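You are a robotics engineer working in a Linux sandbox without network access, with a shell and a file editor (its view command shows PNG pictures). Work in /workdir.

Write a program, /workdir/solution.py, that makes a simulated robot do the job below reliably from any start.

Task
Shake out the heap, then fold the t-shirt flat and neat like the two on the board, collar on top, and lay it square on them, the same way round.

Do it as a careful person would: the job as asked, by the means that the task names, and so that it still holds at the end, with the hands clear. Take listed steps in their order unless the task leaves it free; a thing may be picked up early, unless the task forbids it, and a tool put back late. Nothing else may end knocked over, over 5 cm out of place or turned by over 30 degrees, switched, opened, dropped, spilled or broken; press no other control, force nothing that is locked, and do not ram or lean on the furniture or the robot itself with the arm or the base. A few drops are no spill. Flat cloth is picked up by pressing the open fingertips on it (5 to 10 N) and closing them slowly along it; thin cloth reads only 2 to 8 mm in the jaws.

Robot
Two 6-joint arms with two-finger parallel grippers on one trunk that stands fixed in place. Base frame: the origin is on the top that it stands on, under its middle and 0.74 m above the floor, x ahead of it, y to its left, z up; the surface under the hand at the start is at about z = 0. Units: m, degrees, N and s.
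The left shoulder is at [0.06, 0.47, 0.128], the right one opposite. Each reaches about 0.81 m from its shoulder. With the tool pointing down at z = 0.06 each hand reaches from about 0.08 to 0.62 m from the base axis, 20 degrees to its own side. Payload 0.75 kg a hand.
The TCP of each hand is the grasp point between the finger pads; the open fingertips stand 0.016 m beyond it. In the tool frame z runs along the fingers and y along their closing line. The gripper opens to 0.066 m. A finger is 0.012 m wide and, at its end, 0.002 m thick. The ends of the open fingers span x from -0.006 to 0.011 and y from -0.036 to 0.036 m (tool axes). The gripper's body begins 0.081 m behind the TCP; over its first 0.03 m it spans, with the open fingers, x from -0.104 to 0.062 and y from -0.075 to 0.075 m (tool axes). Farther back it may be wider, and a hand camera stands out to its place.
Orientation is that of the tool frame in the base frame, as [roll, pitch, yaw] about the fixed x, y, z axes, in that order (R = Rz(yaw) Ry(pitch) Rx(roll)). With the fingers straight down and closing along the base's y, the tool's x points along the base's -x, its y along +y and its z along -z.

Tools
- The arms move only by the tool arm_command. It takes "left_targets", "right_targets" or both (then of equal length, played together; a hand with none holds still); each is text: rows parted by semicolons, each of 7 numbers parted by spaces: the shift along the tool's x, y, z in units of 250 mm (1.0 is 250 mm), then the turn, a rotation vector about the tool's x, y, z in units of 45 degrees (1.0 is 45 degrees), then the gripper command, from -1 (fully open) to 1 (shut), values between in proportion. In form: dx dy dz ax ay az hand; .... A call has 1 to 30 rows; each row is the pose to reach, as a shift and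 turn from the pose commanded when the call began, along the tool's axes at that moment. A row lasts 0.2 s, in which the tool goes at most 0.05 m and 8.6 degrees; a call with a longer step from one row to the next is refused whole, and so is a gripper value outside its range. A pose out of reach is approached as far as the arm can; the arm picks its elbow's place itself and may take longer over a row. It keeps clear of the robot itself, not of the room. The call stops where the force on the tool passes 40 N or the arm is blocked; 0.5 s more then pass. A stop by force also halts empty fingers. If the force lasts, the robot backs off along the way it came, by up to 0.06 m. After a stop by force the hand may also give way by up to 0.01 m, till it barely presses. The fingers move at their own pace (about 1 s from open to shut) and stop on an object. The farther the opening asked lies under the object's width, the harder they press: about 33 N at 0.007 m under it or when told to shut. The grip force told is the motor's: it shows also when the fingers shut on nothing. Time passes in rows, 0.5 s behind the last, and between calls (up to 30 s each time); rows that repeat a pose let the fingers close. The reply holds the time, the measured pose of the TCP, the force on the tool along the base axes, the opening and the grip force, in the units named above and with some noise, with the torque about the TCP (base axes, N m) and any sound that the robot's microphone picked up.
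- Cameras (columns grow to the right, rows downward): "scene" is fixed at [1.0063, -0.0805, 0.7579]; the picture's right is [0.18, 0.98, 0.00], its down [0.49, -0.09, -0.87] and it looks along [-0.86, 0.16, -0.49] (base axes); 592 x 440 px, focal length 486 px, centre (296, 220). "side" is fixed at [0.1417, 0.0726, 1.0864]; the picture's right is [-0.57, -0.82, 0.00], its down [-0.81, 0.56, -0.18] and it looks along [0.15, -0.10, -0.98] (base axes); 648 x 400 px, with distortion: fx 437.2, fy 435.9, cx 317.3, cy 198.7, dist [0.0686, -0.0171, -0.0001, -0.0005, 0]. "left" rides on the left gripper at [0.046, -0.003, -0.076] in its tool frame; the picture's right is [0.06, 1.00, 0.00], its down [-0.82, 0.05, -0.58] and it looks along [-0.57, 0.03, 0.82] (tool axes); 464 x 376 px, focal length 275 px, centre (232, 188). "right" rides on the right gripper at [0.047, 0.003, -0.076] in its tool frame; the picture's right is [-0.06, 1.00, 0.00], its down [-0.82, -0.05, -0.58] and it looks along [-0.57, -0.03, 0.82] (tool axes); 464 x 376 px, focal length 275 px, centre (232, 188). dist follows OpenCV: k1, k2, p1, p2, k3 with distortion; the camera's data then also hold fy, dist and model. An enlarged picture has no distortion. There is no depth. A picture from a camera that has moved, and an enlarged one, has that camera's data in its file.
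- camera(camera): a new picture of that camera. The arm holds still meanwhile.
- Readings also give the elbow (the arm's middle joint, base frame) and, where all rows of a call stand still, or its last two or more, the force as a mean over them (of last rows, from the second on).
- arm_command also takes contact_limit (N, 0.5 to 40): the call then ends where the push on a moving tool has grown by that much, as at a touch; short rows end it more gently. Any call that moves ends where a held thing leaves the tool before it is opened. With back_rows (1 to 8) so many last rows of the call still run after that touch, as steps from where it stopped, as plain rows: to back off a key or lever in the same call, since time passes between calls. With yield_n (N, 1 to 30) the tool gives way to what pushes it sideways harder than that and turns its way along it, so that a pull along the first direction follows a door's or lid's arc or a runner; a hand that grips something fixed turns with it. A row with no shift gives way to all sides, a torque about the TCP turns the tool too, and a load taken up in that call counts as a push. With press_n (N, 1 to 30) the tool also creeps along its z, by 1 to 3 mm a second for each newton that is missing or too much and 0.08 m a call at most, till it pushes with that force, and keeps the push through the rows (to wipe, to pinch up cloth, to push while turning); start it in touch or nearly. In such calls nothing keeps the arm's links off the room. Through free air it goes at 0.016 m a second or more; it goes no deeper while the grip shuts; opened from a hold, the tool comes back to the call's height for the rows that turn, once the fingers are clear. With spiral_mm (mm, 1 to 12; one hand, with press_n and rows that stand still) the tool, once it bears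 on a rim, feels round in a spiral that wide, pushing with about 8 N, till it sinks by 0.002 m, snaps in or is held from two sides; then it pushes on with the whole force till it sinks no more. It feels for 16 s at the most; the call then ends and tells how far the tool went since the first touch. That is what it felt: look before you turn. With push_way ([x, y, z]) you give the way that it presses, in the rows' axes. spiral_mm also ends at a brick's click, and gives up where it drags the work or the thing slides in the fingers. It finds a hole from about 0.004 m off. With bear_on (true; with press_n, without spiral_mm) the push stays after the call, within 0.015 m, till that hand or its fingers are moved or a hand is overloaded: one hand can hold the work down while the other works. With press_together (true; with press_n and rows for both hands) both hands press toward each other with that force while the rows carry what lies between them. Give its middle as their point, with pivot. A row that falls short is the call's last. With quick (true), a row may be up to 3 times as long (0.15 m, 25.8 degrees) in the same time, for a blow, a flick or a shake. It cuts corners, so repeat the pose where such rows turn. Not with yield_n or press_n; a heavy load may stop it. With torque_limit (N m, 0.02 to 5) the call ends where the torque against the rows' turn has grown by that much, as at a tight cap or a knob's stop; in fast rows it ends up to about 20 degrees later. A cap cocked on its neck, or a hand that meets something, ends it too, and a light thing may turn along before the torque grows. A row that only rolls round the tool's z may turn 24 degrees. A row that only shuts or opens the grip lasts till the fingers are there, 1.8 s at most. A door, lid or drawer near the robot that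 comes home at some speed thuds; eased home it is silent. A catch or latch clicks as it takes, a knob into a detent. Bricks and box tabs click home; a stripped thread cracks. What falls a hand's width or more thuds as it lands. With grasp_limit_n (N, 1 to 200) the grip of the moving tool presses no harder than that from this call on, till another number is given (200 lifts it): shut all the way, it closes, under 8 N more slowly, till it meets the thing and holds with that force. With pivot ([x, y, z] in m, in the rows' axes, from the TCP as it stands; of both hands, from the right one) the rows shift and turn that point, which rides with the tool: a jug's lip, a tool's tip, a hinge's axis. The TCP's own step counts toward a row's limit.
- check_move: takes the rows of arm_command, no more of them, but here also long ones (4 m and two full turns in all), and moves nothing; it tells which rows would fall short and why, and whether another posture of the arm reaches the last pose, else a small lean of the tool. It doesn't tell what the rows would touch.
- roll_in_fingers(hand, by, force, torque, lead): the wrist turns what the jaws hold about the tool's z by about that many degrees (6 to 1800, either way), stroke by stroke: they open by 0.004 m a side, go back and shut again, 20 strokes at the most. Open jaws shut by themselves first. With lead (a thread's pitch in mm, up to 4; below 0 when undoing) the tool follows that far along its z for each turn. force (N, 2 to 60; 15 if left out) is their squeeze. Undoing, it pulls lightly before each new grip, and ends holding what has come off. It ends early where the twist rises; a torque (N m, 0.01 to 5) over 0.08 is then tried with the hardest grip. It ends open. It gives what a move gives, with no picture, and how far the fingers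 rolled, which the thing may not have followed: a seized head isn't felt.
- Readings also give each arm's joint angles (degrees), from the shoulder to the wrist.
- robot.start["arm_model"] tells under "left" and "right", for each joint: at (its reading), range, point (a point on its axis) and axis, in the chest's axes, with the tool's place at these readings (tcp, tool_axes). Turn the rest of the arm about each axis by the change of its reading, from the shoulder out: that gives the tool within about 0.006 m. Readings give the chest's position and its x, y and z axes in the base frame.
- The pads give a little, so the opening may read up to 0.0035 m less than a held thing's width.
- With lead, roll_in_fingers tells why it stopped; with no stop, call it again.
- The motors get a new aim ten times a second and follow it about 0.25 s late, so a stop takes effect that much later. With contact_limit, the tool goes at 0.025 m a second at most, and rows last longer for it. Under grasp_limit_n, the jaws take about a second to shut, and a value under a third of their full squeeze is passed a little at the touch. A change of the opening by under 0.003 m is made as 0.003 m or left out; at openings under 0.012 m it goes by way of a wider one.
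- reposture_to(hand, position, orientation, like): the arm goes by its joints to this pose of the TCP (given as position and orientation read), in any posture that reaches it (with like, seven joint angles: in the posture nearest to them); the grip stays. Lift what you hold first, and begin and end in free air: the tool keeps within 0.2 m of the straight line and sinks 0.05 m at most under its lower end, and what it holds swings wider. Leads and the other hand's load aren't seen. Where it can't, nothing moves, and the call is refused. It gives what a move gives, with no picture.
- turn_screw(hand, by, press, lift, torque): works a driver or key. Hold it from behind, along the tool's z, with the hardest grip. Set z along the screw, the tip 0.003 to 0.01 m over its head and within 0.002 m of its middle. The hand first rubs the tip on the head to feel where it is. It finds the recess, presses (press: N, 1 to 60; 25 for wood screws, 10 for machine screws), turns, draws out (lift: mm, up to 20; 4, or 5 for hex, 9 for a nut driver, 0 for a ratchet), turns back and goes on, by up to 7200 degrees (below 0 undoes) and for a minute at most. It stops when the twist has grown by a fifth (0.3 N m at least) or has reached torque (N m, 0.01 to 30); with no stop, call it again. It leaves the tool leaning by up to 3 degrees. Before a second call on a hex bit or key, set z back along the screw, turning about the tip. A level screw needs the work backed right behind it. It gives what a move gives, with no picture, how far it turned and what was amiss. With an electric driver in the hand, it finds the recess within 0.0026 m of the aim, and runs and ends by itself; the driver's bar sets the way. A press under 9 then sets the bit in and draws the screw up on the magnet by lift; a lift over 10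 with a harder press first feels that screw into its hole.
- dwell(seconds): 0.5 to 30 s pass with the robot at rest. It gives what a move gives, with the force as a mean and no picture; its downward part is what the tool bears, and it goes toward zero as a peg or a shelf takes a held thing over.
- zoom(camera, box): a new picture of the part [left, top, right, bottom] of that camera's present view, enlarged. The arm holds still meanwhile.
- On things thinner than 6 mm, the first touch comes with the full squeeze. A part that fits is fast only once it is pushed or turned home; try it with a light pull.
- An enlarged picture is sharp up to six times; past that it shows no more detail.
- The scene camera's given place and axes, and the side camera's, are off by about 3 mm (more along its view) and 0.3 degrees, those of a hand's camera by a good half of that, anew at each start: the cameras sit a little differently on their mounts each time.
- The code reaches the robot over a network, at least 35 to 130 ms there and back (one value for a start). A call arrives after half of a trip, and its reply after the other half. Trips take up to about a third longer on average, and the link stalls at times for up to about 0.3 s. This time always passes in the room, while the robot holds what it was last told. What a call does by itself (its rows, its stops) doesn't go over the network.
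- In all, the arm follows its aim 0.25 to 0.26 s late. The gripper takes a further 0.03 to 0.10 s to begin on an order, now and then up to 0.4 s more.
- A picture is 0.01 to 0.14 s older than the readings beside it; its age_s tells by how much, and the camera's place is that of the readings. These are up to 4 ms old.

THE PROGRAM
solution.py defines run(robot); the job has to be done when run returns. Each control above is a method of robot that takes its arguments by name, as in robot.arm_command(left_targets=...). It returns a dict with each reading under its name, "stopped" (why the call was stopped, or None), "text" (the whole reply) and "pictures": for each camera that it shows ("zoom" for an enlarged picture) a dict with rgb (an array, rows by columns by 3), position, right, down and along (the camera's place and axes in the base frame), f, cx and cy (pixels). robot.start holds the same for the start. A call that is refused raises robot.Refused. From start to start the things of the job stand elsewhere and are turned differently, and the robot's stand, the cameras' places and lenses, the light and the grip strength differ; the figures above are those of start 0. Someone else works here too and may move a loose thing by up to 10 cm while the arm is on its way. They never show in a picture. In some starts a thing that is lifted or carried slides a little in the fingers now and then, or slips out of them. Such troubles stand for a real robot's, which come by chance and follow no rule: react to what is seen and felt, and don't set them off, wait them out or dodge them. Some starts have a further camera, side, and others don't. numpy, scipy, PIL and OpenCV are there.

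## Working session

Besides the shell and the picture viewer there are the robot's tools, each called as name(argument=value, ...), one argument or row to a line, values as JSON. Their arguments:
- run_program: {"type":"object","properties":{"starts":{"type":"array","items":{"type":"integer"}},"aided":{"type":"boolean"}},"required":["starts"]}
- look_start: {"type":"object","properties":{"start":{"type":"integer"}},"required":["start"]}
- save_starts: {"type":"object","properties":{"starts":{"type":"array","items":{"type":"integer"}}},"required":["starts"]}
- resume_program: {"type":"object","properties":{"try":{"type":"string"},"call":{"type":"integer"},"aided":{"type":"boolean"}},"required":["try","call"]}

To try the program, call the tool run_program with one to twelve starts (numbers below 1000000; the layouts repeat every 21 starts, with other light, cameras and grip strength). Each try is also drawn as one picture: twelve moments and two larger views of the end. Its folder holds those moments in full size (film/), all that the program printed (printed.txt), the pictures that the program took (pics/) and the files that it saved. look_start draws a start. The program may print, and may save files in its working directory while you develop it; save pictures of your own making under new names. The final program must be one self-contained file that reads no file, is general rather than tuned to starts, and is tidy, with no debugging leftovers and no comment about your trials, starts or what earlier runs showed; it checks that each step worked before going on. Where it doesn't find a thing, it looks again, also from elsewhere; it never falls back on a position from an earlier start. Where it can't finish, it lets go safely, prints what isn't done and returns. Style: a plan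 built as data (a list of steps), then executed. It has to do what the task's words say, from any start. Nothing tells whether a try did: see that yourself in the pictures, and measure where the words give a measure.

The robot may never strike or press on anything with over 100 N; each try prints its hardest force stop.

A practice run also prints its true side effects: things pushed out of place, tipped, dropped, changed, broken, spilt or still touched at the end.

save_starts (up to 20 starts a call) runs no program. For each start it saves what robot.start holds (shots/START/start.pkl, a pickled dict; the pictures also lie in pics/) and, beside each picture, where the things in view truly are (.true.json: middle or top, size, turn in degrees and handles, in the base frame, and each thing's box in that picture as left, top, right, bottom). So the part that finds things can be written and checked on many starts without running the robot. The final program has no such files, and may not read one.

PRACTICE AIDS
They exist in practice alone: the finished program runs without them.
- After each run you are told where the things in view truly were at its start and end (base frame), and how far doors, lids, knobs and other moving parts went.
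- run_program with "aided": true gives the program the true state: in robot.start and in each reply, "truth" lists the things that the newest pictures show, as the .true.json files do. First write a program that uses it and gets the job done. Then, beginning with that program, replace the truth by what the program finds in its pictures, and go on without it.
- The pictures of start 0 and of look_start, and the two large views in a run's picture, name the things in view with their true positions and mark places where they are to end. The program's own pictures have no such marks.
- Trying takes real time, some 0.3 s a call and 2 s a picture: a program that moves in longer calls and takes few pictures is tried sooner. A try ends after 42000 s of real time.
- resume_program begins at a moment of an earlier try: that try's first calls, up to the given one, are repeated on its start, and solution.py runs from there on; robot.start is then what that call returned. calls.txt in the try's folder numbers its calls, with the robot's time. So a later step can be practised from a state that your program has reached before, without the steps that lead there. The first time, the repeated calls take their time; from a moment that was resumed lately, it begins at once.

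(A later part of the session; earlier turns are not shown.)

```bash
cd /workdir; cat src/f_board.py
```

```text
SHOWN, TAPER = np.array([0.205, 0.231]), 0.06  # the pile's outline, which narrows toward its lower end
NAME = 0.018  # the line of letters lies that far above the middle of a folded shirt
STEPS = np.arange(14) * 0.015  # how far a stroke has gone
DRIFT = 0.12  # a stroke may go astray by that share of its length
DRAG = dict(press_n=9, push_way=np.array([0, 0, -1]))
GYRATION = 0.18  # friction holds the board back as if at that radius
RIM = 0.129  # the t of the board's bare rim, beyond the collars
LOOKOUT = pose((-0.09, 0.172, 0.4), tilt=35, lean=5, roll=-150, opening=JAWS)  # the left hand's camera looks down on the bay


class Glimpse:
    """The pile as a camera shows it near where it is expected: the rays to its outline and the places of its print."""

    def __init__(self, sight, tint, expected, margin, fingertips=None):
        self.eye, self.light, self.pivot = sight.eye, sight.light, fingertips
        searched = sight.seen & sight.behind(expected, margin)
        red = sight.coloured(tint) & searched
        self.cloth = largest(closed(red, 0.012), red)
        require(area(self.cloth) > 0.008, 'the pile is not seen')
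        self.marks = GRID[(depth_in(self.cloth) > 0.008) & (sight.light > -0.45) & (sight.strength < 0.2)]
        edge = outline(self.cloth)[::2]
        fingers = grown(depth_in((sight.light < -0.75) & (sight.strength < 0.25)) > 0.018, 0.022)
        hidden = ~searched | (~sight.clear if fingertips is None else fingers)
        self.rays = raised(edge[~lookup(grown(hidden, 0.006), edge)], sight.height) - sight.eye

    def places(self, rays, height, tilt=(0, 0, 0)):
        """Where rays meet a level. A hand is turned by an unknown tilt about its fingertips."""
        eye = self.eye
        if self.pivot is not None:
            turn = Rotation.from_rotvec(tilt)
            eye, rays = self.pivot + turn.apply(eye - self.pivot), turn.apply(rays)
        return eye[:2] + rays[:, :2] * ((height - eye[2]) / rays[:, 2:])

    def creasing(self, name):
        """How unevenly the cloth is lit below the line of letters."""
        plain = (depth_in(self.cloth) > 0.012) & ~grown(painted(cv2.convexHull(self.marks.astype(np.float32))[:, 0]), 0.008)
        shade, weight = (cv2.GaussianBlur(field * plain, (0, 0), 8) for field in (self.light, 1.0))
        plain &= name.local(GRID)[..., 1] < 0.01
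        return abs(cv2.GaussianBlur(self.light, (0, 0), 0.8)[plain] - shade[plain] / weight[plain]).sum() / max(plain.sum(), 1)

    def rough_frame(self):
        """The print lies toward the hem."""
        require(len(self.marks) > 20, 'the way round of the pile is not seen')
        middle, _, angle = cv2.minAreaRect(GRID[self.cloth].astype(np.float32))
        away = bearing(middle - self.marks.mean(0))
        return Frame(middle, away + wrap(angle - away, 90))


def outside(glimpses, pile, top, size=SHOWN, tilt=(0, 0, 0)):
    """How far each ray passes outside the pile, along s and along t, at the level where it comes closest."""
    levels = [np.vstack([glimpse.places(glimpse.rays, height, tilt) for glimpse in glimpses]) for height in np.linspace(0.018, top - 0.01, 3)]
    local = pile.local(levels)
    off = abs(local) - size / 2 + np.maximum(-local[..., 1:], 0) * (TAPER, 0)
    return off[off.max(2).argmin(0), np.arange(off.shape[1])]


def fit_pile(glimpses, guess, top):
    """The pile's frame that agrees best with the glimpses, and the tilt of the hand."""
    def off(values):
        return outside(glimpses, Frame(values[:2], values[2]), top, values[3:5], values[5:])

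    def misses(values):
        return np.r_[off(values).max(1), (values[3:5] - SHOWN).repeat(20) * 0.3, values[5:] * 0.1]

    require(sum(len(glimpse.rays) for glimpse in glimpses) > 40, 'the pile is not seen')
    values = [*guess.origin, guess.angle, *SHOWN, 0, 0, 0]
    for loss in ('soft_l1', 'cauchy'):
        values = optimize.least_squares(misses, values, loss=loss, f_scale=0.003, x_scale=[1, 1, 300, 1, 1, 3, 3, 3]).x
    fitting = (abs(off(values)) < 0.006) & (off(values) < 0.006).all(1, keepdims=True)
    require(fitting.any(1).mean() > 0.5 and fitting.sum(0).min() > 20, 'the pile is not made out')
    return Frame(values[:2], values[2]), values[5:]


class Strokes:
    """The ways to drag the board with fingertips that press on a surface and lean. A stroke takes a hitch some way, both
    in the board's own axes, and so moves the board along an arc. Places are complex here: t - is."""

    def __init__(self, hitches, surface, closings, leans):
        self.surface, self.stances = surface, np.transpose(list(itertools.product(closings, leans)))
        s, t, self.ways = np.transpose([(s, t, way) for s, t in hitches for way in range(0, 360, 15)])
        self.hitches, way = t - 1j * s, np.exp(1j * np.radians(self.ways))
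        self.wrists, self.failures = self.hitches - (HAND + FINGERTIP) * np.sin(np.radians(np.median(leans))), np.zeros(len(s))
        rates = (self.hitches.conj() * way).imag / (GYRATION ** 2 + abs(self.hitches) ** 2)
        self.turns = rates[:, None] * STEPS
        self.shifts = (way - 1j * rates * self.hitches)[:, None] * STEPS * np.exp(0.5j * self.turns) * np.sinc(self.turns / 2 / np.pi)

    def frames(self, start, kind, steps):
        shifts = self.shifts[kind, :steps + 1]
        return [Frame(start.place((-shift.imag, shift.real)), start.angle + np.degrees(turn)) for shift, turn in zip(shifts, self.turns[kind])]

    def hitch(self, kind):
        return -self.hitches[kind].imag, self.hitches[kind].real

    def poses(self, kind, frames):
        """The left hand's poses for a stroke through the frames."""
        ways, leans = self.stances
        poses = np.stack([standing('left', raised(frame.place(self.hitch(kind)), self.surface), frame.angle + ways, leans, PINCH)
                          for frame in frames], 1)
        gaps = clearance('left', poses.reshape(-1, 7), []).reshape(len(poses), -1).min(1)
        best = np.argmin(60 * np.maximum(0.025 - gaps, 0) + abs(leans - leans[0]) / 20 + (poses[:, :, ROLL] ** 2).max(1) / 130 ** 2)
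        require(gaps[best] > 0.004, 'the hand has no room')
        return poses[best]

    def search(self, start, goal, shift, turn, discs):
        """The first strokes (kind, steps) of the best ways to get that near the goal and keep the board off the discs (x, y, radius)."""
        places, angles, costs = np.array([complex(*start.origin)]), np.radians([start.angle]), np.zeros(1)
        firsts, found = None, []
        for _ in range(4):
            places = places[:, None, None] + np.exp(1j * angles)[:, None, None] * self.shifts
            angles = angles[:, None, None] + self.turns
            facing = np.exp(1j * angles)
            hand, wrist = (places + facing * part[:, None] for part in (self.hitches, self.wrists))
            lack = np.maximum(abs(abs(wrist - complex(*SHOULDER['left'][:2])) - 0.39) - 0.17, 0) + np.maximum(0.11 - abs(hand + 0.01), 0)
            for x, y, radius in discs:
                local = (complex(x, y) - places) / facing
                gap = np.hypot(np.maximum(abs(local.real) - BOARD[1] / 2, 0), np.maximum(abs(local.imag) - BOARD[0] / 2, 0))
                lack += np.maximum(radius + DRIFT * STEPS - gap, 0)
            costs = (costs[:, None, None] + 0.02 + 0.03 * self.failures[:, None] + 0.1 * STEPS + 4 * lack.cumsum(2) + (STEPS == 0)).ravel()
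            places, angles = places.ravel(), angles.ravel()
            left = np.hypot(abs(places - complex(*goal.origin)), shift / turn * wrap(np.degrees(angles) - goal.angle))
            left = np.maximum(left - shift / 3, 0)
            best = np.argsort(costs + left)[:30000]
            cells = np.rint(np.column_stack([places[best].real, places[best].imag, 0.25 * angles[best]]) / 0.015)
            best = best[np.sort(np.unique(cells, axis=0, return_index=True)[1])[:600000 // self.turns.size]]
            firsts = best if firsts is None else firsts[best // self.turns.size]
            places, angles, costs = places[best], angles[best], costs[best]
            found += zip(costs + 3 * left[best], firsts)
        return [divmod(first, len(STEPS)) for first in dict.fromkeys(first for _, first in sorted(found))]


class Board:
    """Finds the board with the pile, and slides it about with the left hand. Only that hand reaches it where it belongs."""

    def __init__(self, arms, eyes, hands):
        self.arms, self.eyes, self.hands = arms, eyes, hands
        self.home, self.top, self.lag = None, PILE_TOP, 0.01
        self.by_pile = Strokes(lattice(0.065, 0.08, 0.07), PILE_TOP, range(0, 360, 45), (0, -15, 15))
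        self.by_rim = Strokes([(s, RIM) for s in (-0.09, -0.045, 0, 0.045, 0.09)], BOARD_TOP, [-90], (-23, -17, -12))

    def glimpse_from(self, there, expected, margin):
        self.arms.move(*self.hands.release(['left']), leg({'left': there}, 0.5, swing=True), leg({'left': there}, rows=2))
        return Glimpse(self.eyes.sight('left', self.top - 0.005), self.eyes.tint, expected, margin, self.arms.measured('left')[:3])

    def glimpse(self, expected, margin, back, height):
        """Look at a place with the left hand's camera, from nearer its shoulder."""
        back = min(back, distance(expected.origin, SHOULDER['left'][:2]) - 0.21)
        spot = Frame(expected.origin, azimuth('left', expected.origin)).place((0, -back))
        tilt = max(bearing((height + 0.045, back + 0.046)) - 47, -22)
        return self.glimpse_from(pose(raised(spot, height), tilt=tilt, opening=JAWS), expected, margin)

    def from_afar(self, expected, margin):
        """The glimpses of the fixed cameras."""
        self.hands.park()
        glimpses = []
        for camera in self.eyes.cameras:
            with contextlib.suppress(Trouble):
                glimpses.append(Glimpse(self.eyes.sight(camera, self.top - 0.005), self.eyes.tint, expected, margin))
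        return glimpses

    def locate(self, expected, margin=0.05):
        """Find the pile near where it is expected: with the fixed cameras and, if they do not make it out, the hand's as well."""
        glimpses = self.from_afar(expected, margin)
        with contextlib.suppress(Trouble):
            return self.eyes.note_pile(fit_pile(glimpses, expected, self.top)[0])
        glimpses += [self.glimpse(expected, margin + 0.03, *view) for view in ((0.2, 0.27), (0.1, 0.27), (0.2, 0.13))]
        self.eyes.note_pile(fit_pile(glimpses, expected, self.top)[0])

    def find(self):
        """Find the pile afresh: first where it was, or where the fixed cameras saw other cloth, then all round behind the mast."""
        seen = sorted((GRID[blob].mean(0) for blob in blobs(self.eyes.elsewhere & grown(self.eyes.top, 0.1), 0.004)), key=np.linalg.norm)
        guesses = [place for place in seen if distance(place, SHOULDER['left'][:2]) < 0.65][:1]
        guesses += [SHOULDER['left'][:2] + 0.45 * heading(angle) for angle in (-135, -165, -110)]
        for guess in ([self.eyes.pile.origin] if self.eyes.pile else []) + guesses:
            with contextlib.suppress(Trouble):
                middle = GRID[self.glimpse(Frame(guess, 0), 0.15, 0.2, 0.27).cloth].mean(0)
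                return self.locate(self.glimpse(Frame(middle, 0), 0.12, 0.2, 0.27).rough_frame())
        raise Trouble('the pile is not found')

    def track(self, expected):
        """Find the pile where it is expected, or else afresh."""
        try:
            self.locate(expected)
        except Trouble:
            self.find()

    def rim_place(self, hitch, height):
        """Where a hitch lies, as the board's wooden border shows at that height to the hand just above it."""
        def rate(place):
            return lookup(closeness, place(border)).sum(1) - 100 * distance(place(hitch)[:, 0], pile.place(hitch))

        sight, pile, half = self.eyes.sight('left', height), self.eyes.pile, BOARD / 2 - 0.002
        near = sight.seen & (distance(GRID, pile.place(hitch)) < 0.1)
        table = near & (sight.light >= np.percentile(sight.light[near], 85))
        red, yellow = -np.diff(sight.tint - np.median(sight.tint[table], 0)).transpose(2, 0, 1)
        wood = sight.seen & (yellow > 0.12) & (red > 0) & (red < 1.6 * yellow) & (sight.light > sight.light[table].mean() - 1)
        closeness, border = ndimage.gaussian_filter(wood * 2.0, 1.5), lattice(*half, 0.005)
        border = border[(abs(border) > half - 0.001).any(1)]
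        board, rating = best_frame(rate, pile.origin, pile.angle + np.arange(-15, 15.1, 1.5), 0.05, 0.002)
        require(rating > 8, 'the rim of the board is not seen')
        return board.place(hitch)

    def press(self, spot):
        """Bring the fingertips just over the pile's height above a spot, and press down till they sink no more."""
        self.arms.move(leg({'left': changed(spot, z=PILE_TOP + 0.01)}, 0.08), strictly=True)
        for _ in range(6):
            before = self.arms.aim['left']
            self.arms.move(leg({'left': before}, rows=8), **DRAG)
            if before[Z] - self.arms.aim['left'][Z] < 0.004:
                break

    def hitch_on(self, spot, hitch):
        """Set the fingertips on a hitch. The rim is narrow: aim at it by eye, and see that they have come down on it."""
        fingers, outward = tool_axes('left', spot[None])[0, :, 2], self.eyes.pile.axes[1]
        above, near = ({'left': spot + pose(fingers / fingers[2] * height + (0, 0, 0.013))} for height in (0.13, 0.035))
        self.arms.move(*self.hands.release(['left']), leg(above, 0.6, swing=True))
        self.arms.move(leg(near, 0.3), leg(near), strictly=True)
        if hitch[1] != RIM:
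            return self.press(changed(spot, xy=spot[:2] + self.arms.aim['left'][:2] - self.arms.measured('left')[:2]))
        spot = changed(spot, xy=self.rim_place(hitch, BOARD_TOP) + self.arms.aim['left'][:2] - self.arms.measured('left')[:2])
        for _ in range(4):
            self.press(spot)
            tip = self.arms.measured('left')
            on_pile = tip[Z] > BOARD_TOP + THICKNESS
            beyond = -0.008 if on_pile else (tip[:2] - self.rim_place(hitch, tip[Z] - 0.005)) @ outward
            if not on_pile and beyond < 0.009:
                return
            self.arms.move(leg({'left': changed(tip, z=PILE_TOP + THICKNESS, opening=PINCH)}, 0.15), strictly=True)
            spot[:2] -= min(beyond, 0.012) * outward
        raise Trouble('the fingers do not come down on the rim')

    def stroke(self, poses):
        """Take the board along under the pressing fingertips. Overshoot by what the arm lags."""
        poses[:, :3] += self.arms.aim['left'][:3] - poses[0, :3]
        way, end = unit(poses[-1, :2] - poses[-2, :2]), poses[-1, :2]
        beyond = changed(poses[-1], xy=end + self.lag * way)
        self.arms.move(*(leg({'left': p}, 0.1) for p in [*poses[1:], beyond, beyond]), **DRAG)
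        self.lag = np.clip(self.lag + (end - self.arms.aim['left'][:2]) @ way, 0.005, 0.03)

    def pat(self, places):
        """Pat the top shirt down at these places of the pile."""
        legs, pile = self.hands.release(['left']), self.eyes.pile
        for place in pile.place(places):
            down = self.hands.pinches({'left': (place, pile.axes[1])}, leeway=0, surface=PILE_TOP)[0]['left']
            down = changed(down, opening=0.05)
            up = {'left': changed(down, z=self.top + 0.05)}
            legs += [leg(up, 0.45), leg({'left': down}, 0.2), leg({'left': down}), leg(up, 0.2)]
        self.arms.move(*legs)

    def judge(self):
        """From above: how much of the print shows, how far it is off the pile's middle and turned, the pile's size and its creasing."""
        glimpse = self.glimpse_from(LOOKOUT, self.eyes.pile, 0.11)
        require(len(glimpse.marks) > 20, 'the front of the shirt does not show')
        pile, tilt = fit_pile([glimpse], self.eyes.pile, self.top)
        name = lettering(glimpse.places(raised(glimpse.marks, self.top - 0.005) - glimpse.eye, self.top, tilt), pile.angle)
        size = np.ptp(np.percentile(self.eyes.pile.local(glimpse.places(glimpse.rays, PILE_TOP, tilt)), (1, 99), 0), axis=0)
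        creasing = glimpse.creasing(lettering(glimpse.marks, pile.angle))
        return len(glimpse.marks) * CELL ** 2, pile.local(name.origin) - (0, NAME), wrap(name.angle - pile.angle), size, creasing

    def is_at(self, goal, shift, turn):
        return distance(self.eyes.pile.origin, goal.origin) < shift and abs(wrap(self.eyes.pile.angle - goal.angle)) < turn

    def bring(self, goal, shift, turn, cloth=()):
        """Slide the board till it is that near the goal, looking after each stroke. It keeps off the robot and the cloth.
        Once the shirt is on the pile, the fingers would spoil it there and take the rim instead."""
        discs = [(0, 0, MAST[0][2] + 0.004), (*SHOULDER['left'][:2], 0.118)] + [(*place, 0.008) for place in cloth]
        strokes = self.by_rim if self.top > PILE_TOP else self.by_pile
        for _ in range(9):
            if self.is_at(goal, shift, turn):
                return
            for kind, steps in strokes.search(self.eyes.pile, goal, shift, turn, discs)[:30]:
                frames = strokes.frames(self.eyes.pile, kind, steps)
                with contextlib.suppress(Trouble):
                    poses = strokes.poses(kind, frames)
                    break
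            else:
                raise Trouble('there is no way to move the board')
            hitch, used = strokes.hitch(kind), strokes.hitches == strokes.hitches[kind]
            strokes.failures += used
            self.hitch_on(poses[0], hitch)
            self.stroke(poses)
            self.track(frames[-1])
            strokes.failures -= used * (distance(self.eyes.pile.place(hitch), frames[0].place(hitch)) > STEPS[steps] / 3)
        require(self.is_at(goal, shift, turn), 'the board does not get to its place')
```

```bash
cd /workdir; cat src/g_job.py
```

```text
HANG, STRETCH, LEAN_BACK = 0.28, 0.006, 18  # how high and how taut the shirt hangs from its middle, and how the fingers lean
DRAW = (0.31, 0.26), (0.24, 0.235), (0.05, 0.05), (0, 0.025)  # the way down from there, as t and height: the hem trails before it settles
# The way of the hands over the pile, as s and height: down and across, then back over the first layer.
FORTH = (0.08, 0.365), (-0.1075, 0.2)
BACK = (-0.05, 0.125), (0, 0.06), (0.0825, 0.022)
OVERHANG, TAUT = 0.047, 0.01  # more cloth beyond the right hand would droop into a pleat; the hands pull that far apart
PATS = (0.08, -0.085), (-0.08, -0.085), (-0.08, 0), (-0.08, 0.07), (0.08, 0.07), (0.08, 0)
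INBOARD = 0, 0.04, 0.08  # the right hand cannot always reach a corner, and then pinches that far from it
LAYS, BLIND_LAYS = 16, 8  # the shirt is shaken out afresh after so many lays, or so many in a row that do not open it
RETAKES = 2  # the doubled shirt is pinched anew so many times at the most
SETBACKS, PATIENCE = 20, 400  # the job is given up after so many setbacks, or if the shirt is still to be spread after so many seconds


def streak(history, *kinds):
    """How many of the last entries in a row are of these kinds."""
    return len(list(itertools.takewhile(kinds.__contains__, reversed(history))))


def cheapest_of(plans, complaint='there is no way to take hold of the shirt'):
    """Of the plans that can be made, the one that costs least. Each is a planner with its arguments, and tells its cost first."""
    made = []
    for planner, *arguments in plans:
        with contextlib.suppress(Trouble):
            made.append(planner(*arguments))
    require(made, complaint)
    return min(made, key=lambda plan: plan[0])[1:]


class Job:
    """The steps of the job. Each checks its result and raises Trouble if it falls short."""

    def __init__(self, robot):
        self.arms = Arms(robot)
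        self.eyes = Eyes(robot, self.arms)
        self.hands = Hands(self.arms, self.eyes)
        self.board = Board(self.arms, self.eyes, self.hands)
        self.missed, self.laid, self.takers, self.retakes = [], [], [], 0

    def is_late(self):
        return self.arms.reading['time_s'] > PATIENCE

    def search(self, how, *arguments):
        """Search with the fixed cameras and, if they find nothing, again with the right hand's from above the table."""
        self.hands.park()
        with contextlib.suppress(Trouble):
            return how(*arguments)
        self.arms.move(leg({'right': OVERLOOK}, 0.5, swing=True), leg({'right': OVERLOOK}, rows=2))
        return how(*arguments, extra=['right'])

    def look(self, height=0.005):
        self.view = self.search(self.eyes.look, height)
        return self.view

    def survey(self):
        self.search(self.eyes.survey)
        self.sites = Sites(self.eyes)
        self.runway, self.berth, self.pocket = self.sites.runway(), self.sites.berth(), self.sites.pocket()

    def pinch(self, poses):
        """Pinch, and remember where that fails."""
        try:
            self.hands.pinch(poses, self.view)
        except Miss:
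            self.missed += [p[:2] for hand, p in poses.items() if not self.arms.holds(hand)]
            raise

    def misses_at(self, *places):
        return sum(distance(missed, place) < 0.012 or 0.5 * (distance(missed, place) < 0.03) for missed in self.missed for place in places)

    def hangs(self):
        return any(self.arms.aim[hand][Z] > 0.12 for hand in self.hands.holding())

    def pick_up(self):
        """Take the shirt with one hand: by a corner, or else anywhere on the free table."""
        def plan(hand, tip):
            place = tip.grip + 0.015 * np.asarray(tip.inward)
            poses, cost = self.hands.pinches({hand: (place, tip.inward)})
            return cost / 10 - tip.boldness + self.misses_at(place) + distance(place, SHOULDER[hand][:2]), poses

        view = self.look()
        depth = np.minimum(view.depth, view.room)
        require(depth.max() > 0.008, 'the shirt is not on the table')
        corners = [*tips(view), Tip(GRID.reshape(-1, 2)[depth.argmax()], (1, 0))]
        self.pinch(*cheapest_of(itertools.product([plan], HANDS, corners)))

    def trail(self, hand):
        """Shake the shirt in one hand and trail it along the table."""
        self.hands.park([other(hand)])
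        lane = self.sites.lane(hand)
        self.hands.hoist({hand: raised(lane.place((0, TRAIL - 0.1)), TRAIL + 0.13)})
        self.hands.carry([stop({hand: raised(lane.place((0, TRAIL)), TRAIL + 0.03)}, 0.4), stop({hand: raised(lane.origin, 0.07)}, 0.3)])
        self.view, self.unseen, self.laid, self.takers = self.eyes.look(), None, [], []

    def shake_out(self):
        """Shake the shirt out. If it had to be picked up, do so again by the corner that hung lowest."""
        if self.hangs():
            return self.trail(self.hands.holding()[0])
        self.pick_up()
        holder, = self.hands.holding()
        self.trail(holder)
        with contextlib.suppress(Miss):
            self.pinch(cheapest_of(self.corner_plans([holder]))[0])
            self.trail(other(holder))

    def lay(self, kind, landing, width, drop, tail=1, expected=None):
        """Hang the shirt from both hands, that far apart, shake it, and draw it onto the table. It hangs that far down,
        must not touch too soon, and trails from the landing along t or, with a tail of -1, against it."""
        def aloft(height):
            shifts = itertools.product(np.arange(-0.1, 0.11, 0.02), np.arange(0, 0.3, 0.01), (0, -12, -24))
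            for aside, short, turn in sorted(shifts, key=lambda shift: np.abs(shift) @ (1.5, 1, 0.002)):
                frame = Frame(landing.place((aside, tail * (0.44 - short))), landing.angle + turn)
                there = abreast(frame, width, 0, height)
                reached = all(distance(p, SHOULDER[hand]) < 0.765 and distance(p[:2], SHOULDER[hand][:2]) > 0.23 for hand, p in there.items())
                ahead = frame.local((0, 0))[1] < -0.035
                if reached and ahead and lookup(self.eyes.sweep, frame.place(lattice(0.15, 0.01, 0.05))).min() > -0.025:
                    return there, 0.44 - short
            raise Trouble('there is no room to hang the shirt')

        landing = landing or self.sites.landing(width)
        self.unseen, self.expected, self.missed = landing.local(GRID)[..., 1] * tail < 0.02, expected, []
        self.laid.append(kind)
        self.hands.hoist(aloft(max(drop + 0.04, 0.47))[0])
        start, travel = aloft(drop + 0.02)
        above = abreast(landing, width, 0, max(drop - 1.05 * travel, 0.06))
        ends = abreast(landing, width, 0, 0.03 if tail > 0 else 0.055)
        self.hands.carry([stop(start, 0.3, line_turn(self.arms.aim, start)), stop(above, 0.25, line_turn(start, above)), stop(ends, 0.2)])

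    def hold(self, places, ways, ends, leeway=90):
        """The pinches for the hands that are given a way of closing, and their cost. Both go on from their places to their ends."""
        require(all(lookup(self.eyes.room, places[hand]) > 0.005 for hand in ways), 'those places are not on the free table')
        turn = line_turn(places, ends)
        require(abs(turn) < 125, 'the arms would cross')
        targets = {hand: (places[hand], way) for hand, way in ways.items()}
        return self.hands.pinches(targets, ends, turn, leeway, kept=[hand for hand in HANDS if hand not in ways])

    def by_corners(self, corners, inboard):
        """Plan to lay the shirt out from a corner for each hand; a hand that is given none keeps its hold. The hem is best:
        two of its corners, or one with the nearer of the two that are held. The right hand may take it short of its corner.
        Else corners far apart are good, but one hand must not do all the taking, which twists the shirt."""
        taken = {hand: tip for hand, tip in zip(HANDS, corners) if tip}
        places = {hand: taken[hand].grip if hand in taken else self.arms.aim[hand][:2] for hand in HANDS}
        apart = min(distance(*places.values()), 0.52)
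        require(taken and apart > 0.15, 'the corners are too close')
        if len(taken) == 1:
            (free, tip), = taken.items()
            hem = tip.is_hem and self.arms.holds(free) and apart < min(distance(self.arms.aim[free][:2], tip.grip), 0.37)
        else:
            hem = span_hem(self.view, *corners)
        if inboard:
            require(hem and 'right' in taken, 'that is not the hem')
            places['right'] = places['right'] + inboard * max(taken['right'].ways, key=(places['left'] - places['right']).dot)
        width = HEM_HOLD - inboard if hem else min(round(apart + 0.05, 2), 0.43)
        landing = Frame(self.runway.place((-inboard / 2, 0)), self.runway.angle)
        poses, cost = self.hold(places, {hand: tip.inward for hand, tip in taken.items()}, abreast(landing, width, 0, 0))
        cost = cost / 20 - np.mean([tip.boldness + 0.3 * tip.is_square - self.misses_at(places[hand]) for hand, tip in taken.items()])
        if hem:
            expected = Frame(self.runway.place((0, -SIDE_GRIPS[0, 1])), self.runway.angle)
            return cost - 1.5 - len(taken) / 2 + 8 * inboard + streak(self.laid, 'hem'), poses, ('hem', landing, width, 0.46, 1, expected)
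        cost += 0.5 * any(tip.is_hem for tip in taken.values()) * (len(self.hands.holding()) == 2)
        cost += 0.45 * max(streak(self.takers, list(taken)) - 1, 0)
        return cost - 2 * apart + 0.3 * len(taken), poses, ('blind', None, width, 0.39 if apart > 0.42 else 0.49)

    def corner_plans(self, holding):
        corners = [tip for tip in tips(self.view) if all(distance(tip.grip, self.arms.aim[hand][:2]) > 0.1 for hand in holding)][:6]
        pairs = [pair for pair in itertools.permutations(corners, 2) if not holding or len(holding) == 2 and span_hem(self.view, *pair)]
        pairs += [(None, tip) if hand == 'left' else (tip, None) for hand in holding for tip in corners]
        return list(itertools.product([self.by_corners], pairs, INBOARD))

    def by_side(self, side, inboard):
        """Plan to lay the open shirt in the berth from one of its sides, so that it ends face up. The sleeve on that side
        falls over the front. Drawn away from the mast, that is the left one, which does no harm."""
        tail, width = side if self.shirt.face_up else -side, SIDE_HOLD + 0.25 * inboard
        landing = Frame(self.berth.place((0.14 * tail, SIDE_GRIPS[:, 1].mean())), self.berth.angle + 90)
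        places = dict(zip(HANDS, self.shirt.side_grips(side, inboard)))
        poses, cost = self.hold(places, dict.fromkeys(HANDS, self.shirt.axes[0]), abreast(landing, width, 0, 0))
        cost = cost / 20 + 5 * inboard + self.misses_at(*places.values())
        kind, drop, worth = ('left', 0.33, 4.5) if tail < 0 else ('right', 0.38, 3.9)
        return cost - worth + streak(self.laid, 'left', 'right') + 1.5 * streak(self.laid, kind), poses, (kind, landing, width, drop, tail, self.berth)

    def by_middle(self):
        """The line of the cross fold, the pinches at its ends and the slack between them, if the shirt lies face up and
        flat enough. The more often it has been laid, the less is asked."""
        def plan(*insets):
            places = {hand: fold.place((s, 0)) for hand, s in zip(HANDS, (far + insets[0], near - insets[1]))}
            poses, cost = self.hold(places, dict.fromkeys(HANDS, fold.axes[1]), abreast(self.pocket, 2 * SIDE, 0, 0), 0)
            return cost + 40 * sum(insets) + 2 * self.misses_at(*places.values()), fold, poses, np.clip(2 * SIDE - near + far, 0, 0.02)

        shirt, grace = self.shirt, 0.005 * min(len(self.laid) - self.laid.count('blind'), 4)
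        require(shirt and area(self.view.marks) > 0.7 * PRINT_AREA and not streak(self.laid, 'right'), 'the shirt does not lie open and face up')
        name = lettering(shirt.marks, shirt.angle)
        foot = np.percentile(name.local(shirt.marks)[:, 1], 2)
        require(abs(wrap(name.angle - shirt.angle)) < 13 and abs(foot + PRINT_HEIGHT) < 0.011, 'the front of the shirt is wrinkled')
        middle = Frame(name.place((0, foot - FOOT)), name.angle)
        hem, top = borders(self.view, middle, 1, (-0.08, 0.08))
        fold = Frame(middle.place((0, np.clip(np.mean([hem, top]) - 0.002, -0.022, 0.003))), middle.angle)
        far, near = np.median(borders(self.view, fold, 0, -np.arange(0.01, 0.07, 0.01)), 1).clip(-SIDE - 0.01, SIDE + 0.01)
        require(hem.max() < HEM + 0.055 + grace and top.min() > COLLAR - 0.05 - grace and near - far > 0.32 - grace, 'the shirt does not lie flat')
        return cheapest_of(itertools.product([plan], *[(0.022, 0.036, 0.05)] * 2))

    def find_shirt(self):
        """Look at the shirt. If it lies open, with its collar away from the left arm, let go of it for a clear view."""
        self.hands.park([hand for hand in HANDS if not self.arms.holds(hand)])
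        self.view, self.shirt = self.eyes.look(), None
        if self.unseen is not None:
            fits = (Shirt(self.view, near, self.unseen) for near in dict.fromkeys((self.expected, None)))
            self.shirt = next((fit for fit in fits if fit.is_open() and abs(wrap(fit.angle + 30)) < 85), None)
        if self.shirt and self.hands.holding():
            self.hands.park()
            self.find_shirt()

    def next_lay(self):
        """The best pinches for another lay, and how to lay the shirt from them."""
        sides = list(itertools.product([self.by_side], (-1, 1), INBOARD)) if self.shirt else []
        return cheapest_of(sides + self.corner_plans(self.hands.holding()))

    def spread(self):
        """Lay the shirt out by ever better grips, till it lies face up and can be taken by its middle."""
        ropes = 0
        for count in itertools.count():
            require(not self.hangs(), 'the shirt hangs from a hand')
            self.find_shirt()
            with contextlib.suppress(Trouble):
                return self.by_middle()
            ropes = ropes + 1 if area(self.view.cloth) < 0.05 and self.unseen is not None else 0
            require(ropes < 2, 'the shirt is twisted')
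            require(not self.is_late(), 'it takes too long')
            poses, how = self.next_lay()
            require(count < LAYS and (how[0] != 'blind' or streak(self.laid, 'blind') < BLIND_LAYS), 'the shirt does not come to lie flat')
            with contextlib.suppress(Miss, Slip):
                self.pinch(poses)
                self.takers.append(list(poses))
                self.lay(*how)

    def fold_across(self):
        """Hang the shirt from its middle and draw it down with the hem half underneath."""
        def across(frame, t, z):
            return abreast(Frame(frame.place((grips.mean(), 0)), frame.angle), np.ptp(grips) + slack + STRETCH, t, z)

        self.hands.park()
        self.find_shirt()
        fold, poses, slack = self.by_middle()
        self.pinch(poses)
        grips, back = fold.local([poses[hand][:2] for hand in HANDS])[:, 0], LEAN_BACK * self.pocket.axes[1]
        self.hands.carry([stop(across(fold, 0, HANG), 0.2), stop(across(self.pocket, DRAW[0][0], HANG), 0.2, wrap(self.pocket.angle - fold.angle))])
        self.hands.carry([stop(across(self.pocket, t, z), 0.15, point=back) for t, z in DRAW], exact=True)

    def measure_piece(self):
        """Find the doubled shirt: its length, and its frame, which begins at the fold and runs through the print."""
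        view, lines = self.look(0.008), np.arange(-0.05, 0.111, 0.01)
        require(area(view.marks) > 0.75 * PRINT_AREA, 'the front of the shirt does not show')
        name = lettering(GRID[view.marks], self.pocket.angle)
        skew = np.degrees(np.polyfit(lines, borders(view, name, 1, lines)[0], 1)[0])
        frame = Frame(name.origin, name.angle + skew / 2)
        fold, top = borders(view, frame, 1, (-0.055, 0.055)).mean(1)
        self.piece = Frame(frame.place((0, fold)), frame.angle)
        require(abs(top - fold - FOLDED[1]) < 0.022 and abs(skew) < 10, 'the shirt is not doubled square')
        self.grips = np.minimum(FOLD_GRIPS, borders(view, self.piece, 1, [SIDE_FOLD])[1] - OVERHANG) - (0, 0.018 * self.retakes)
        require(borders(view, self.piece, 0, self.grips)[1].min() > SIDE_FOLD + 0.025, 'the side of the shirt is not spread')

    def fetch(self):
        """Bring the board to where both hands reach it."""
        self.board.find()
        self.board.home = self.board.home or self.eyes.pile
        edge = outline(self.view.cloth)[::10]
        self.board.bring(BAY, 0.018, 8, edge[distance(edge, BAY.origin) < 0.22])

    def pinch_through(self, poses):
        """Pinch the doubled shirt and raise it a little. If the right hand has too little for all four layers, smooth the cloth out again."""
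        def level(z):
            return leg({hand: changed(self.arms.aim[hand], z=z) for hand in HANDS}, 0.1)

        self.pinch(poses)
        with contextlib.suppress(Trouble):
            self.arms.move(level(0.035), dict(level(0.035), rows=2), strictly=True)
        if self.arms.holds('left') and self.arms.reading['right_opening'] > FOUR_LAYERS or self.retakes == RETAKES:
            return
        self.retakes += 1
        self.arms.move(level(0.008), strictly=True)
        self.arms.move(leg({hand: changed(self.arms.aim[hand], opening=DEEP_PINCH) for hand in HANDS}), press_n=7)
        raise Miss('not all the layers were caught')

    def fold_sides(self):
        """Hang the doubled shirt from the line of its right fold, lay it to and fro on the pile, and pat its edges down."""
        def ways(grips):
            def over(s, z):
                return lengthwise(pile, s, taut + FOOT_OF_PILE, PILE_TOP + z)

            taut = grips + (-TAUT / 2, TAUT / 2)
            lift = [stop(lengthwise(piece, 0.07, taut, 0.2), 0.25), stop(lengthwise(piece, 0.05, taut, 0.46), 0.25),
                    stop(over(0.08, 0.42), 0.2, wrap(pile.angle - piece.angle))]
            return lift, *([stop(over(s, z), 0.15) for s, z in way] for way in (FORTH, BACK))

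        def plan(*signs):
            places = lengthwise(piece, SIDE_FOLD, self.grips, 0)
            targets = {hand: (places[hand], sign * piece.axes[0]) for hand, sign in zip(HANDS, signs)}
            poses, cost = self.hands.pinches(targets, leeway=45, flips=[0], opening=DEEP_PINCH)
            return cost + self.hands.route(sum(ways(self.grips), []), poses)[1], poses

        self.measure_piece()
        pile, piece = self.eyes.pile, self.piece
        self.pinch_through(*cheapest_of(itertools.product([plan], (1, -1), (1, -1))))
        self.board.top, self.retakes = PILE_TOP + THICKNESS, 0
        lift, forth, back = ways(piece.local([self.arms.aim[hand][:2] for hand in HANDS])[:, 1])
        self.hands.carry(lift)
        self.hands.carry(forth, exact=True)
        self.hands.carry(back, exact=True)
        self.hands.park(['right'])
        self.board.pat(PATS)

    def inspect(self):
        """See from above that the shirt lies smooth and square on the pile."""
        shown, offset, turn, size, creasing = self.board.judge()
        require(all(size < FOLDED + 0.032), 'cloth juts out of the pile')
        require(creasing < 0.036, 'the shirt is creased')
        require(shown > 0.75 * PRINT_AREA and all(abs(offset) < (0.027, 0.04)) and abs(turn) < 14, 'the shirt does not lie square')

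    def put_back(self):
        if self.board.home:
            self.board.bring(self.board.home, 0.027, 20)

    def put_down(self):
        """Let the shirt down onto the free table."""
        hand, spot = self.hands.holding()[0], self.pocket.place((0.06, 0.1))
        self.hands.park([other(hand)])
        self.hands.hoist({hand: raised(spot, 0.55)})
        self.hands.carry([stop({hand: raised(spot, 0.1)}, 0.4)])

    def make_room(self):
        """After a mishap at the pile, get the shirt off it and the board back to its place."""
        if self.board.top > PILE_TOP:
            with contextlib.suppress(Trouble):
                if not self.hands.holding():
                    self.pick_up()
            if not self.hands.holding():
                pile = self.eyes.pile
                self.hands.park()
                self.hands.pinch(self.hands.pinches({'left': (pile.origin, pile.axes[0])}, surface=PILE_TOP + 0.006)[0], None)
            self.put_down()
            self.board.top = PILE_TOP
        if self.board.home:
            self.board.track(self.eyes.pile)
            self.put_back()

    def withdraw(self):
        """Leave things safe, however far the job has got."""
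        for action in [self.put_down] * self.hangs() + [self.hands.park, self.put_back, self.hands.park]:
            with contextlib.suppress(Trouble):
                action()


# The steps: what each does, how, and the step to go back to if it goes wrong. After a mere miss a step is begun again.
PLAN = [('look the table over', Job.survey, Job.survey),
        ('make room', Job.make_room, Job.make_room),
        ('shake out the heap', Job.shake_out, Job.shake_out),
        ('spread the shirt', Job.spread, Job.shake_out),
        ('fold the shirt across', Job.fold_across, Job.spread),
        ('check the cross fold', Job.measure_piece, Job.shake_out),
        ('fetch the board', Job.fetch, Job.fetch),
        ('fold the sides under on the pile', Job.fold_sides, Job.make_room),
        ('check the shirt on the pile', Job.inspect, Job.make_room),
        ('put the board back', Job.put_back, Job.put_back)]


def run(robot):
    job, steps, index, setbacks = Job(robot), [step for _, step, _ in PLAN], 0, 0
    while index < len(PLAN):
        name, step, fallback = PLAN[index]
        print(f"{job.arms.reading['time_s']:.0f} s: {name}")
        try:
            step(job)
            index += 1
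        except Trouble as trouble:
            print(f'Could not {name}: {trouble}.')
            again, setbacks = index if isinstance(trouble, Miss) else steps.index(fallback), setbacks + 1
            if setbacks > SETBACKS or again <= steps.index(Job.spread) and job.is_late():
                break
            index = again
    job.withdraw()
    print('Not done: ' + ', '.join(name for name, *_ in PLAN[index:]) + '.' if index < len(PLAN) else 'Done.')
```

```bash
cd /workdir; cat dev/shim.py; cat dev/build.py; cat dev/ed.py; ls tmp/*.py | tr '\n' ' '
```

```text
# ---- development shim
import json, sys, time, traceback
_run, _LOG, _T0 = run, open('log.txt', 'w'), time.time()
def say(*a): print(*a, file=_LOG, flush=True)
def r3(v, n=3): return np.round(np.asarray(v, float), n).tolist()
class TimeUp(BaseException): pass
class Logged:
    def __init__(s, robot):
        s.r, s.start, s.Refused, s.n, s.cpu, s.t, s.last = robot, robot.start, robot.Refused, 0, time.process_time(), 0, robot.start
    def __getattr__(s, name):
        def call(**k):
            if time.time() - _T0 > CAP * 60 and not FINISHING[0]: raise TimeUp()
            cpu = time.process_time() - s.cpu; s.n += 1
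            try: r = getattr(s.r, name)(**k)
            except s.Refused as e: s.n -= 1; say('REFUSED', name, e); raise
            finally: s.cpu = time.process_time()
            s.t = r.get('time_s', s.t); s.last = r
            where = '/'.join(f.name for f in traceback.extract_stack()[:-1] if f.name not in ('run', 'call', 'send', 'move', '<module>', 'w', '<listcomp>', 'co2', 'p2'))
            where = where.split('/')[-3:]
            o = f"[{s.n} t={s.t:.1f} w={time.time()-_T0:.0f} cpu={cpu:.2f}] {name} {'/'.join(where)} " + ' '.join(f'{a}={v.count(";")+1 if a.endswith("targets") else v}' for a, v in k.items())
            for cam, p in (r.get('pictures') or {}).items() if name in ('camera', 'zoom') else ():
                cam = cam if name == 'camera' else 'z' + k['camera']
                cv2.imwrite(f'my{s.n:03d}_{cam}.png', p['rgb'][..., ::-1]); json.dump({a: np.asarray(v).tolist() for a, v in p.items() if a != 'rgb'}, open(f'my{s.n:03d}_{cam}.json', 'w'))
            if r.get('stopped'): o += f" STOP={r['stopped']}"
            for h in HANDS:
                if h + '_targets' in k:
                    o += f"\n     {h[0]} p={r[h+'_position']} o={r[h+'_orientation']} F={r[h+'_contact_force']} op={r[h+'_opening']} gf={r[h+'_grip_force']} q={[round(q) for q in r[h+'_joint angles']]}"
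            if name == 'arm_command':
                extra = [l for l in r['text'].splitlines() if not l.startswith(('left_', 'right_', 'time_s', 'chest')) and l.strip()]
                if extra: o += '\n     TEXT ' + ' | '.join(extra)[:400]
            say(o)
            for t in r.get('truth') or []:
                if t['name'].endswith('t-shirt') and 'own_corners' in t and (name not in ('camera', 'zoom') or k['camera'] != 'side'):
                    say('     TRUTH', json.dumps({a: t.get(a) for a in ('own_corners', 'neck', 'top_z', 'lies_open')}))
            return r
        return call
FINISHING = [False]
def run(robot):
    G = globals()
    c = robot.start['pictures']['scene']['position'] if 'scene' in robot.start.get('pictures', {}) else (0, 0)
    V = VARIANTS.get((round(float(c[0]), 3), round(float(c[1]), 3)), {}); G.update(V); say('variant', V); print('variant', V)
    R = Logged(robot)
    for t in robot.start.get('truth') or []: say('START', t)
    def snap():
        if SNAP: R.camera(camera='scene')
    def after(cls, name, fn):
        old = getattr(cls, name)
        def w(self, *a, **k):
            o = old(self, *a, **k); fn(self, o, *a); return o
        setattr(cls, name, w)
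    def sent(self, o, rows, options):
        for h, p in rows.items(): say(f'     {h[0]} aim={r3(p[-1,:3])} {r3(p[-1,3:6],0)} got={r3(self.measured(h)[:3])} {r3(self.measured(h)[3:6],0)}')
    after(Arms, 'send', sent)
    after(Hands, 'hoist', lambda *a: snap())
    def closeup(cam, points):
        P = robot.start['pictures'].get(cam)
        if P is None or not SNAP: return
        u, v = project(P, np.asarray(points, float)); h, w = P['rgb'].shape[:2]
        box = [int(max(u.min(), 0)), int(max(v.min(), 0)), int(min(u.max(), w - 1)), int(min(v.max(), h - 1))]
        if box[2] - box[0] > 20 and box[3] - box[1] > 20:
            with contextlib.suppress(R.Refused): R.zoom(camera=cam, box=box)
    def carried(self, o, *a):
        if sys._getframe(2).f_code.co_name in ('lay', 'trail', 'put_down'): return
        P = [self.arms.aim[h][:3] for h in HANDS]
        closeup('scene', [p * (1, 1, k) + (x, y, 0.05 * k) for p in P for k in (0, 1) for x in (-.16, .16) for y in (-.12, .12)])
    after(Hands, 'carry', carried)
    def portrait(s, near=True):
        p = s.eyes.pile
        for cam in ('side', 'scene'): closeup(cam, [raised(c, z) for c in corners(p, BOARD + 0.08) for z in (0, 0.09)])
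        if SNAP and near:
            with contextlib.suppress(Trouble): s.glimpse(p, 0.1, 0.1, 0.27)
            for t in R.last.get('truth') or []: say('  NOW', t)
    after(Job, 'put_back', lambda s, o: s.board.top > PILE_TOP and portrait(s.board))
    before0 = Board.pat
    def pat2(s, *a):
        s.hands.park(); portrait(s, near=False); return before0(s, *a)
    Board.pat = pat2
    after(Job, 'measure_piece', lambda s, o: closeup('side', [raised(s.piece.place((a, b)), 0) for a in (-.3, .3) for b in (-.04, .29)]))
    after(Shirt, '__init__', lambda s, o, *a: say(f'  SHIRT n={R.n} o={r3(s.origin)} a={s.angle:.1f} up={s.face_up} shown={s.shown:.2f} lack={s.lacking:.2f} cov={s.covered:.2f} stray={s.stray:.2f} open={s.is_open()}'))
    after(Job, 'survey', lambda s, o: say('  SITES', *[f'{r3(f.origin)} {f.angle}' for f in (s.runway, s.berth, s.pocket)]))
    co = G['cheapest_of']
    def co2(plans, *m):
        why = []
        def p2(plan, *c):
            tag = plan.__name__ + ':' + ','.join('-' if a is None else ('H' if a.is_hem else 'q' if a.is_square else 'o') if isinstance(a, Tip) else str(a) for a in c)
            try: o = plan(*c); why.append((round(float(o[0]), 1), tag)); return o
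            except Trouble as e: why.append((999, tag + ' ' + str(e)[-12:])); raise
        try: return co([(p2, *p) for p in plans], *m)
        finally: say('  CHOICE', sys._getframe(1).f_code.co_name, sorted(why)[:4], [w[1] for w in why if w[0] == 999 and ('side' in w[1] or 'H,H' in w[1])][:4])
    G['cheapest_of'] = co2
    def before(cls, name, fn):
        old = getattr(cls, name)
        def w(self, *a, **k):
            fn(self, *a); return old(self, *a, **k)
        setattr(cls, name, w)
    before(Job, 'lay', lambda s, kind, landing, *a: say(f"  LAY n={R.n} t={R.t:.0f} {kind} {a[:3]}"))
    bm = Job.by_middle
    def bm2(s):
        try: return bm(s)
        except Trouble as e: say('  MIDDLE', e); raise
    Job.by_middle = bm2
    def piled(s, o, p):
        if TRUE and 'truth' in R.last and not any('board' in t['name'] for t in R.last['truth']): sys._getframe(2).f_locals['self'].glimpse(p, 0.1, 0.2, 0.27)
        T = sorted((t for t in R.last.get('truth') or [] if 'own_corners' not in t and 'tub' not in t['name']), key=lambda t: -t['centre'][2])
        say(f'  PILE n={R.n} {r3(p.origin)} {p.angle:.1f}', *[f"| {t['name'][:1]} {r3((p.origin - t['centre'][:2]) * 1000, 0)} {wrap(p.angle - t['yaw'] - 90):.0f}" for t in T])
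    after(Eyes, 'note_pile', piled)
    after(Strokes, 'poses', lambda s, o, k, fr: say(f'  STROKE ({-s.hitches[k].imag:.2f},{s.hitches[k].real:.2f}) {s.ways[k]:.0f}x{len(fr)-1} -> {r3(fr[-1].origin)} {fr[-1].angle:.1f}'))
    after(Board, 'rim_place', lambda s, o, h, z: say(f'  RIM n={R.n} shift={r3(s.eyes.pile.axes @ (o - s.eyes.pile.place(h)))} tip={r3(s.eyes.pile.axes @ (s.arms.measured("left")[:2] - o))} z={s.arms.measured("left")[Z]:.3f}', *[f"{t['name'][:1]}={t['centre'][:2]},{t['yaw'] + 90}" for t in R.last.get('truth') or [] if 'board' in t['name'] or 'folded' in t['name']]))
    bo = G['borders']
    def bo2(v, f, axis, lines):
        o = bo(v, f, axis, lines); say(f'  BORDERS n={R.n} axis={axis} {r3(np.asarray(o)[:, ::max(len(lines) // 3, 1)])}'); return o
    G['borders'] = bo2
    after(Job, 'measure_piece', lambda s, o: say(f'  PIECE {r3(s.piece.origin)} {s.piece.angle:.1f} length={s.grips[1]:.3f}'))
    def nearer():
        with contextlib.suppress(R.Refused): R.zoom(camera='left', box=[110, 70, 370, 330])
    def judged(s, o):
        say(f'  JUDGE n={R.n} shown={o[0] / PRINT_AREA:.2f} off={r3(o[1])} turn={o[2]:.1f} size={r3(o[3])} crease={o[4]:.3f}'); nearer(); portrait(s)
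    def fetched(s, o):
        s.board.glimpse_from(LOOKOUT, s.eyes.pile, 0.11); say(f'  BEFORE n={R.n}', *[t for t in R.last.get('truth') or [] if 'folded' in t['name']]); nearer()
    after(Job, 'fetch', fetched)
    after(Board, 'judge', judged)
    req = G['require']
    def soft(c, m):
        if not c and sys._getframe(1).f_code.co_name in SOFT: say('  SOFT', m); print('soft:', m)
        else: req(c, m)
    G['require'] = soft
    def staged(name, fn):
        def w(job):
            say(f'== {name} t={R.t:.0f} n={R.n}')
            try: fn(job)
            except Trouble as e:
                say('  TROUBLE', e, '/'.join(f'{f.name}:{f.lineno}' for f in traceback.extract_tb(e.__traceback__)[1:])); print(f't={R.t:.0f} n={R.n}', end=' '); snap(); raise
        return w
    new = {fn: staged(name, getattr(Job, fn.__name__)) for name, fn, _ in PLAN}
    PLAN[:] = [(name, new[fn], new[back]) for name, fn, back in PLAN]
    Job.spread = new.get(Job.spread)
    try: _run(R)
    except TimeUp: print('TIME UP'); say('TIME UP')
    except Exception: say(traceback.format_exc()); print(traceback.format_exc()[-600:])
    FINISHING[0] = True
    for cam in robot.start['pictures']:
        if cam in ('side', 'scene'): R.camera(camera=cam)
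    print(f't={R.t:.0f} calls={R.n} wall={(time.time()-_T0)/60:.0f} min')
"""python dev/build.py final | dev CAP=.. SOFT=.. [start:K=V,K=V ...]"""
import sys,os,pickle
src='\n\n\n'.join(open('/workdir/src/'+f).read().strip('\n') for f in sorted(os.listdir('/workdir/src')) if f.endswith('.py'))+'\n'
if sys.argv[1]!='final':
    o=dict(CAP=150,SOFT=(),SNAP=True,TRUE=False); V={}
    for a in sys.argv[2:]:
        if a.split(':')[0].isdigit():
            n,v=a.split(':',1); c=pickle.load(open(f'/workdir/shots/{n}/start.pkl','rb'))['pictures']['scene']['position']
            V[round(float(c[0]),3),round(float(c[1]),3)]=eval(f'dict({v})')
        else: k,v=a.split('=',1); o[k]=eval(v)
    if 'TAIL' in o: src+=open('/workdir/dev/'+o['TAIL']).read()
    src+=open('/workdir/dev/shim.py').read()+''.join(f'{k} = {v!r}\n' for k,v in o.items())+f'VARIANTS = {V!r}\n'
open('/workdir/solution.py','w').write(src); compile(src,'solution.py','exec'); print(len(src.splitlines()),'lines')
def sub(f,a,b):
    s=open('/workdir/src/'+f).read(); assert s.count(a)==1,(f,a,s.count(a)); open('/workdir/src/'+f,'w').write(s.replace(a,b))
def cut(f,a,b,new):
    s=open('/workdir/src/'+f).read(); i=s.index(a); j=s.index(b,i) if b else len(s); open('/workdir/src/'+f,'w').write(s[:i]+new+s[j:])
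A,B,C,D,E,F,G='a_base.py b_arms.py c_eyes.py d_shape.py e_hands.py f_board.py g_job.py'.split()
tmp/al.py tmp/bl.py tmp/bl2.py tmp/brd.py tmp/brd2.py tmp/cal.py tmp/cl.py tmp/dec.py tmp/drift.py tmp/ds.py tmp/dv.py tmp/e1.py tmp/e18.py tmp/e2.py tmp/e3.py tmp/e_bak.py tmp/edit1.py tmp/edit2.py tmp/edit3.py tmp/edit4.py tmp/edit5.py tmp/edit6.py tmp/er.py tmp/f_board_pushes.py tmp/fin.py tmp/fin2.py tmp/fin3.py tmp/fl.py tmp/fv.py tmp/geo.py tmp/gl.py tmp/gl2.py tmp/gl3.py tmp/hc.py tmp/hc2.py tmp/hm.py tmp/hs.py tmp/ins.py tmp/jd.py tmp/jd2.py tmp/kp.py tmp/lays.py tmp/lk.py tmp/mb.py tmp/md.py tmp/mid.py tmp/mid2.py tmp/mkset.py tmp/op.py tmp/p.py tmp/pair.py tmp/pb.py tmp/pc.py tmp/pf.py tmp/pk.py tmp/pm.py tmp/pm2.py tmp/pm3.py tmp/po.py tmp/pol.py tmp/polv.py tmp/pr.py tmp/q.py tmp/reh.py tmp/rep.py tmp/res.py tmp/res2.py tmp/rho.py tmp/rimplan.py tmp/rl.py tmp/rs.py tmp/rt.py tmp/rt2.py tmp/rv.py tmp/rv2.py tmp/rv3.py tmp/sag.py tmp/seq.py tmp/sh.py tmp/show.py tmp/sites.py tmp/sites2.py tmp/sites3.py tmp/sp.py tmp/st.py tmp/tan.py tmp/taut.py tmp/unused.py tmp/util.py tmp/v.py tmp/v1.py tmp/v10.py tmp/v11.py tmp/v12.py tmp/v13.py tmp/v14.py tmp/v2.py tmp/v3.py tmp/v4.py tmp/v5.py tmp/v6.py tmp/v7.py tmp/v8.py tmp/v9.py tmp/vis.py tmp/wv.py tmp/x5.py tmp/xf.py tmp/xs.py tmp/xs2.py tmp/z.py tmp/z3.py tmp/z4.py tmp/zl.py tmp/zr.py tmp/zs.py tmp/zt.py 
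```

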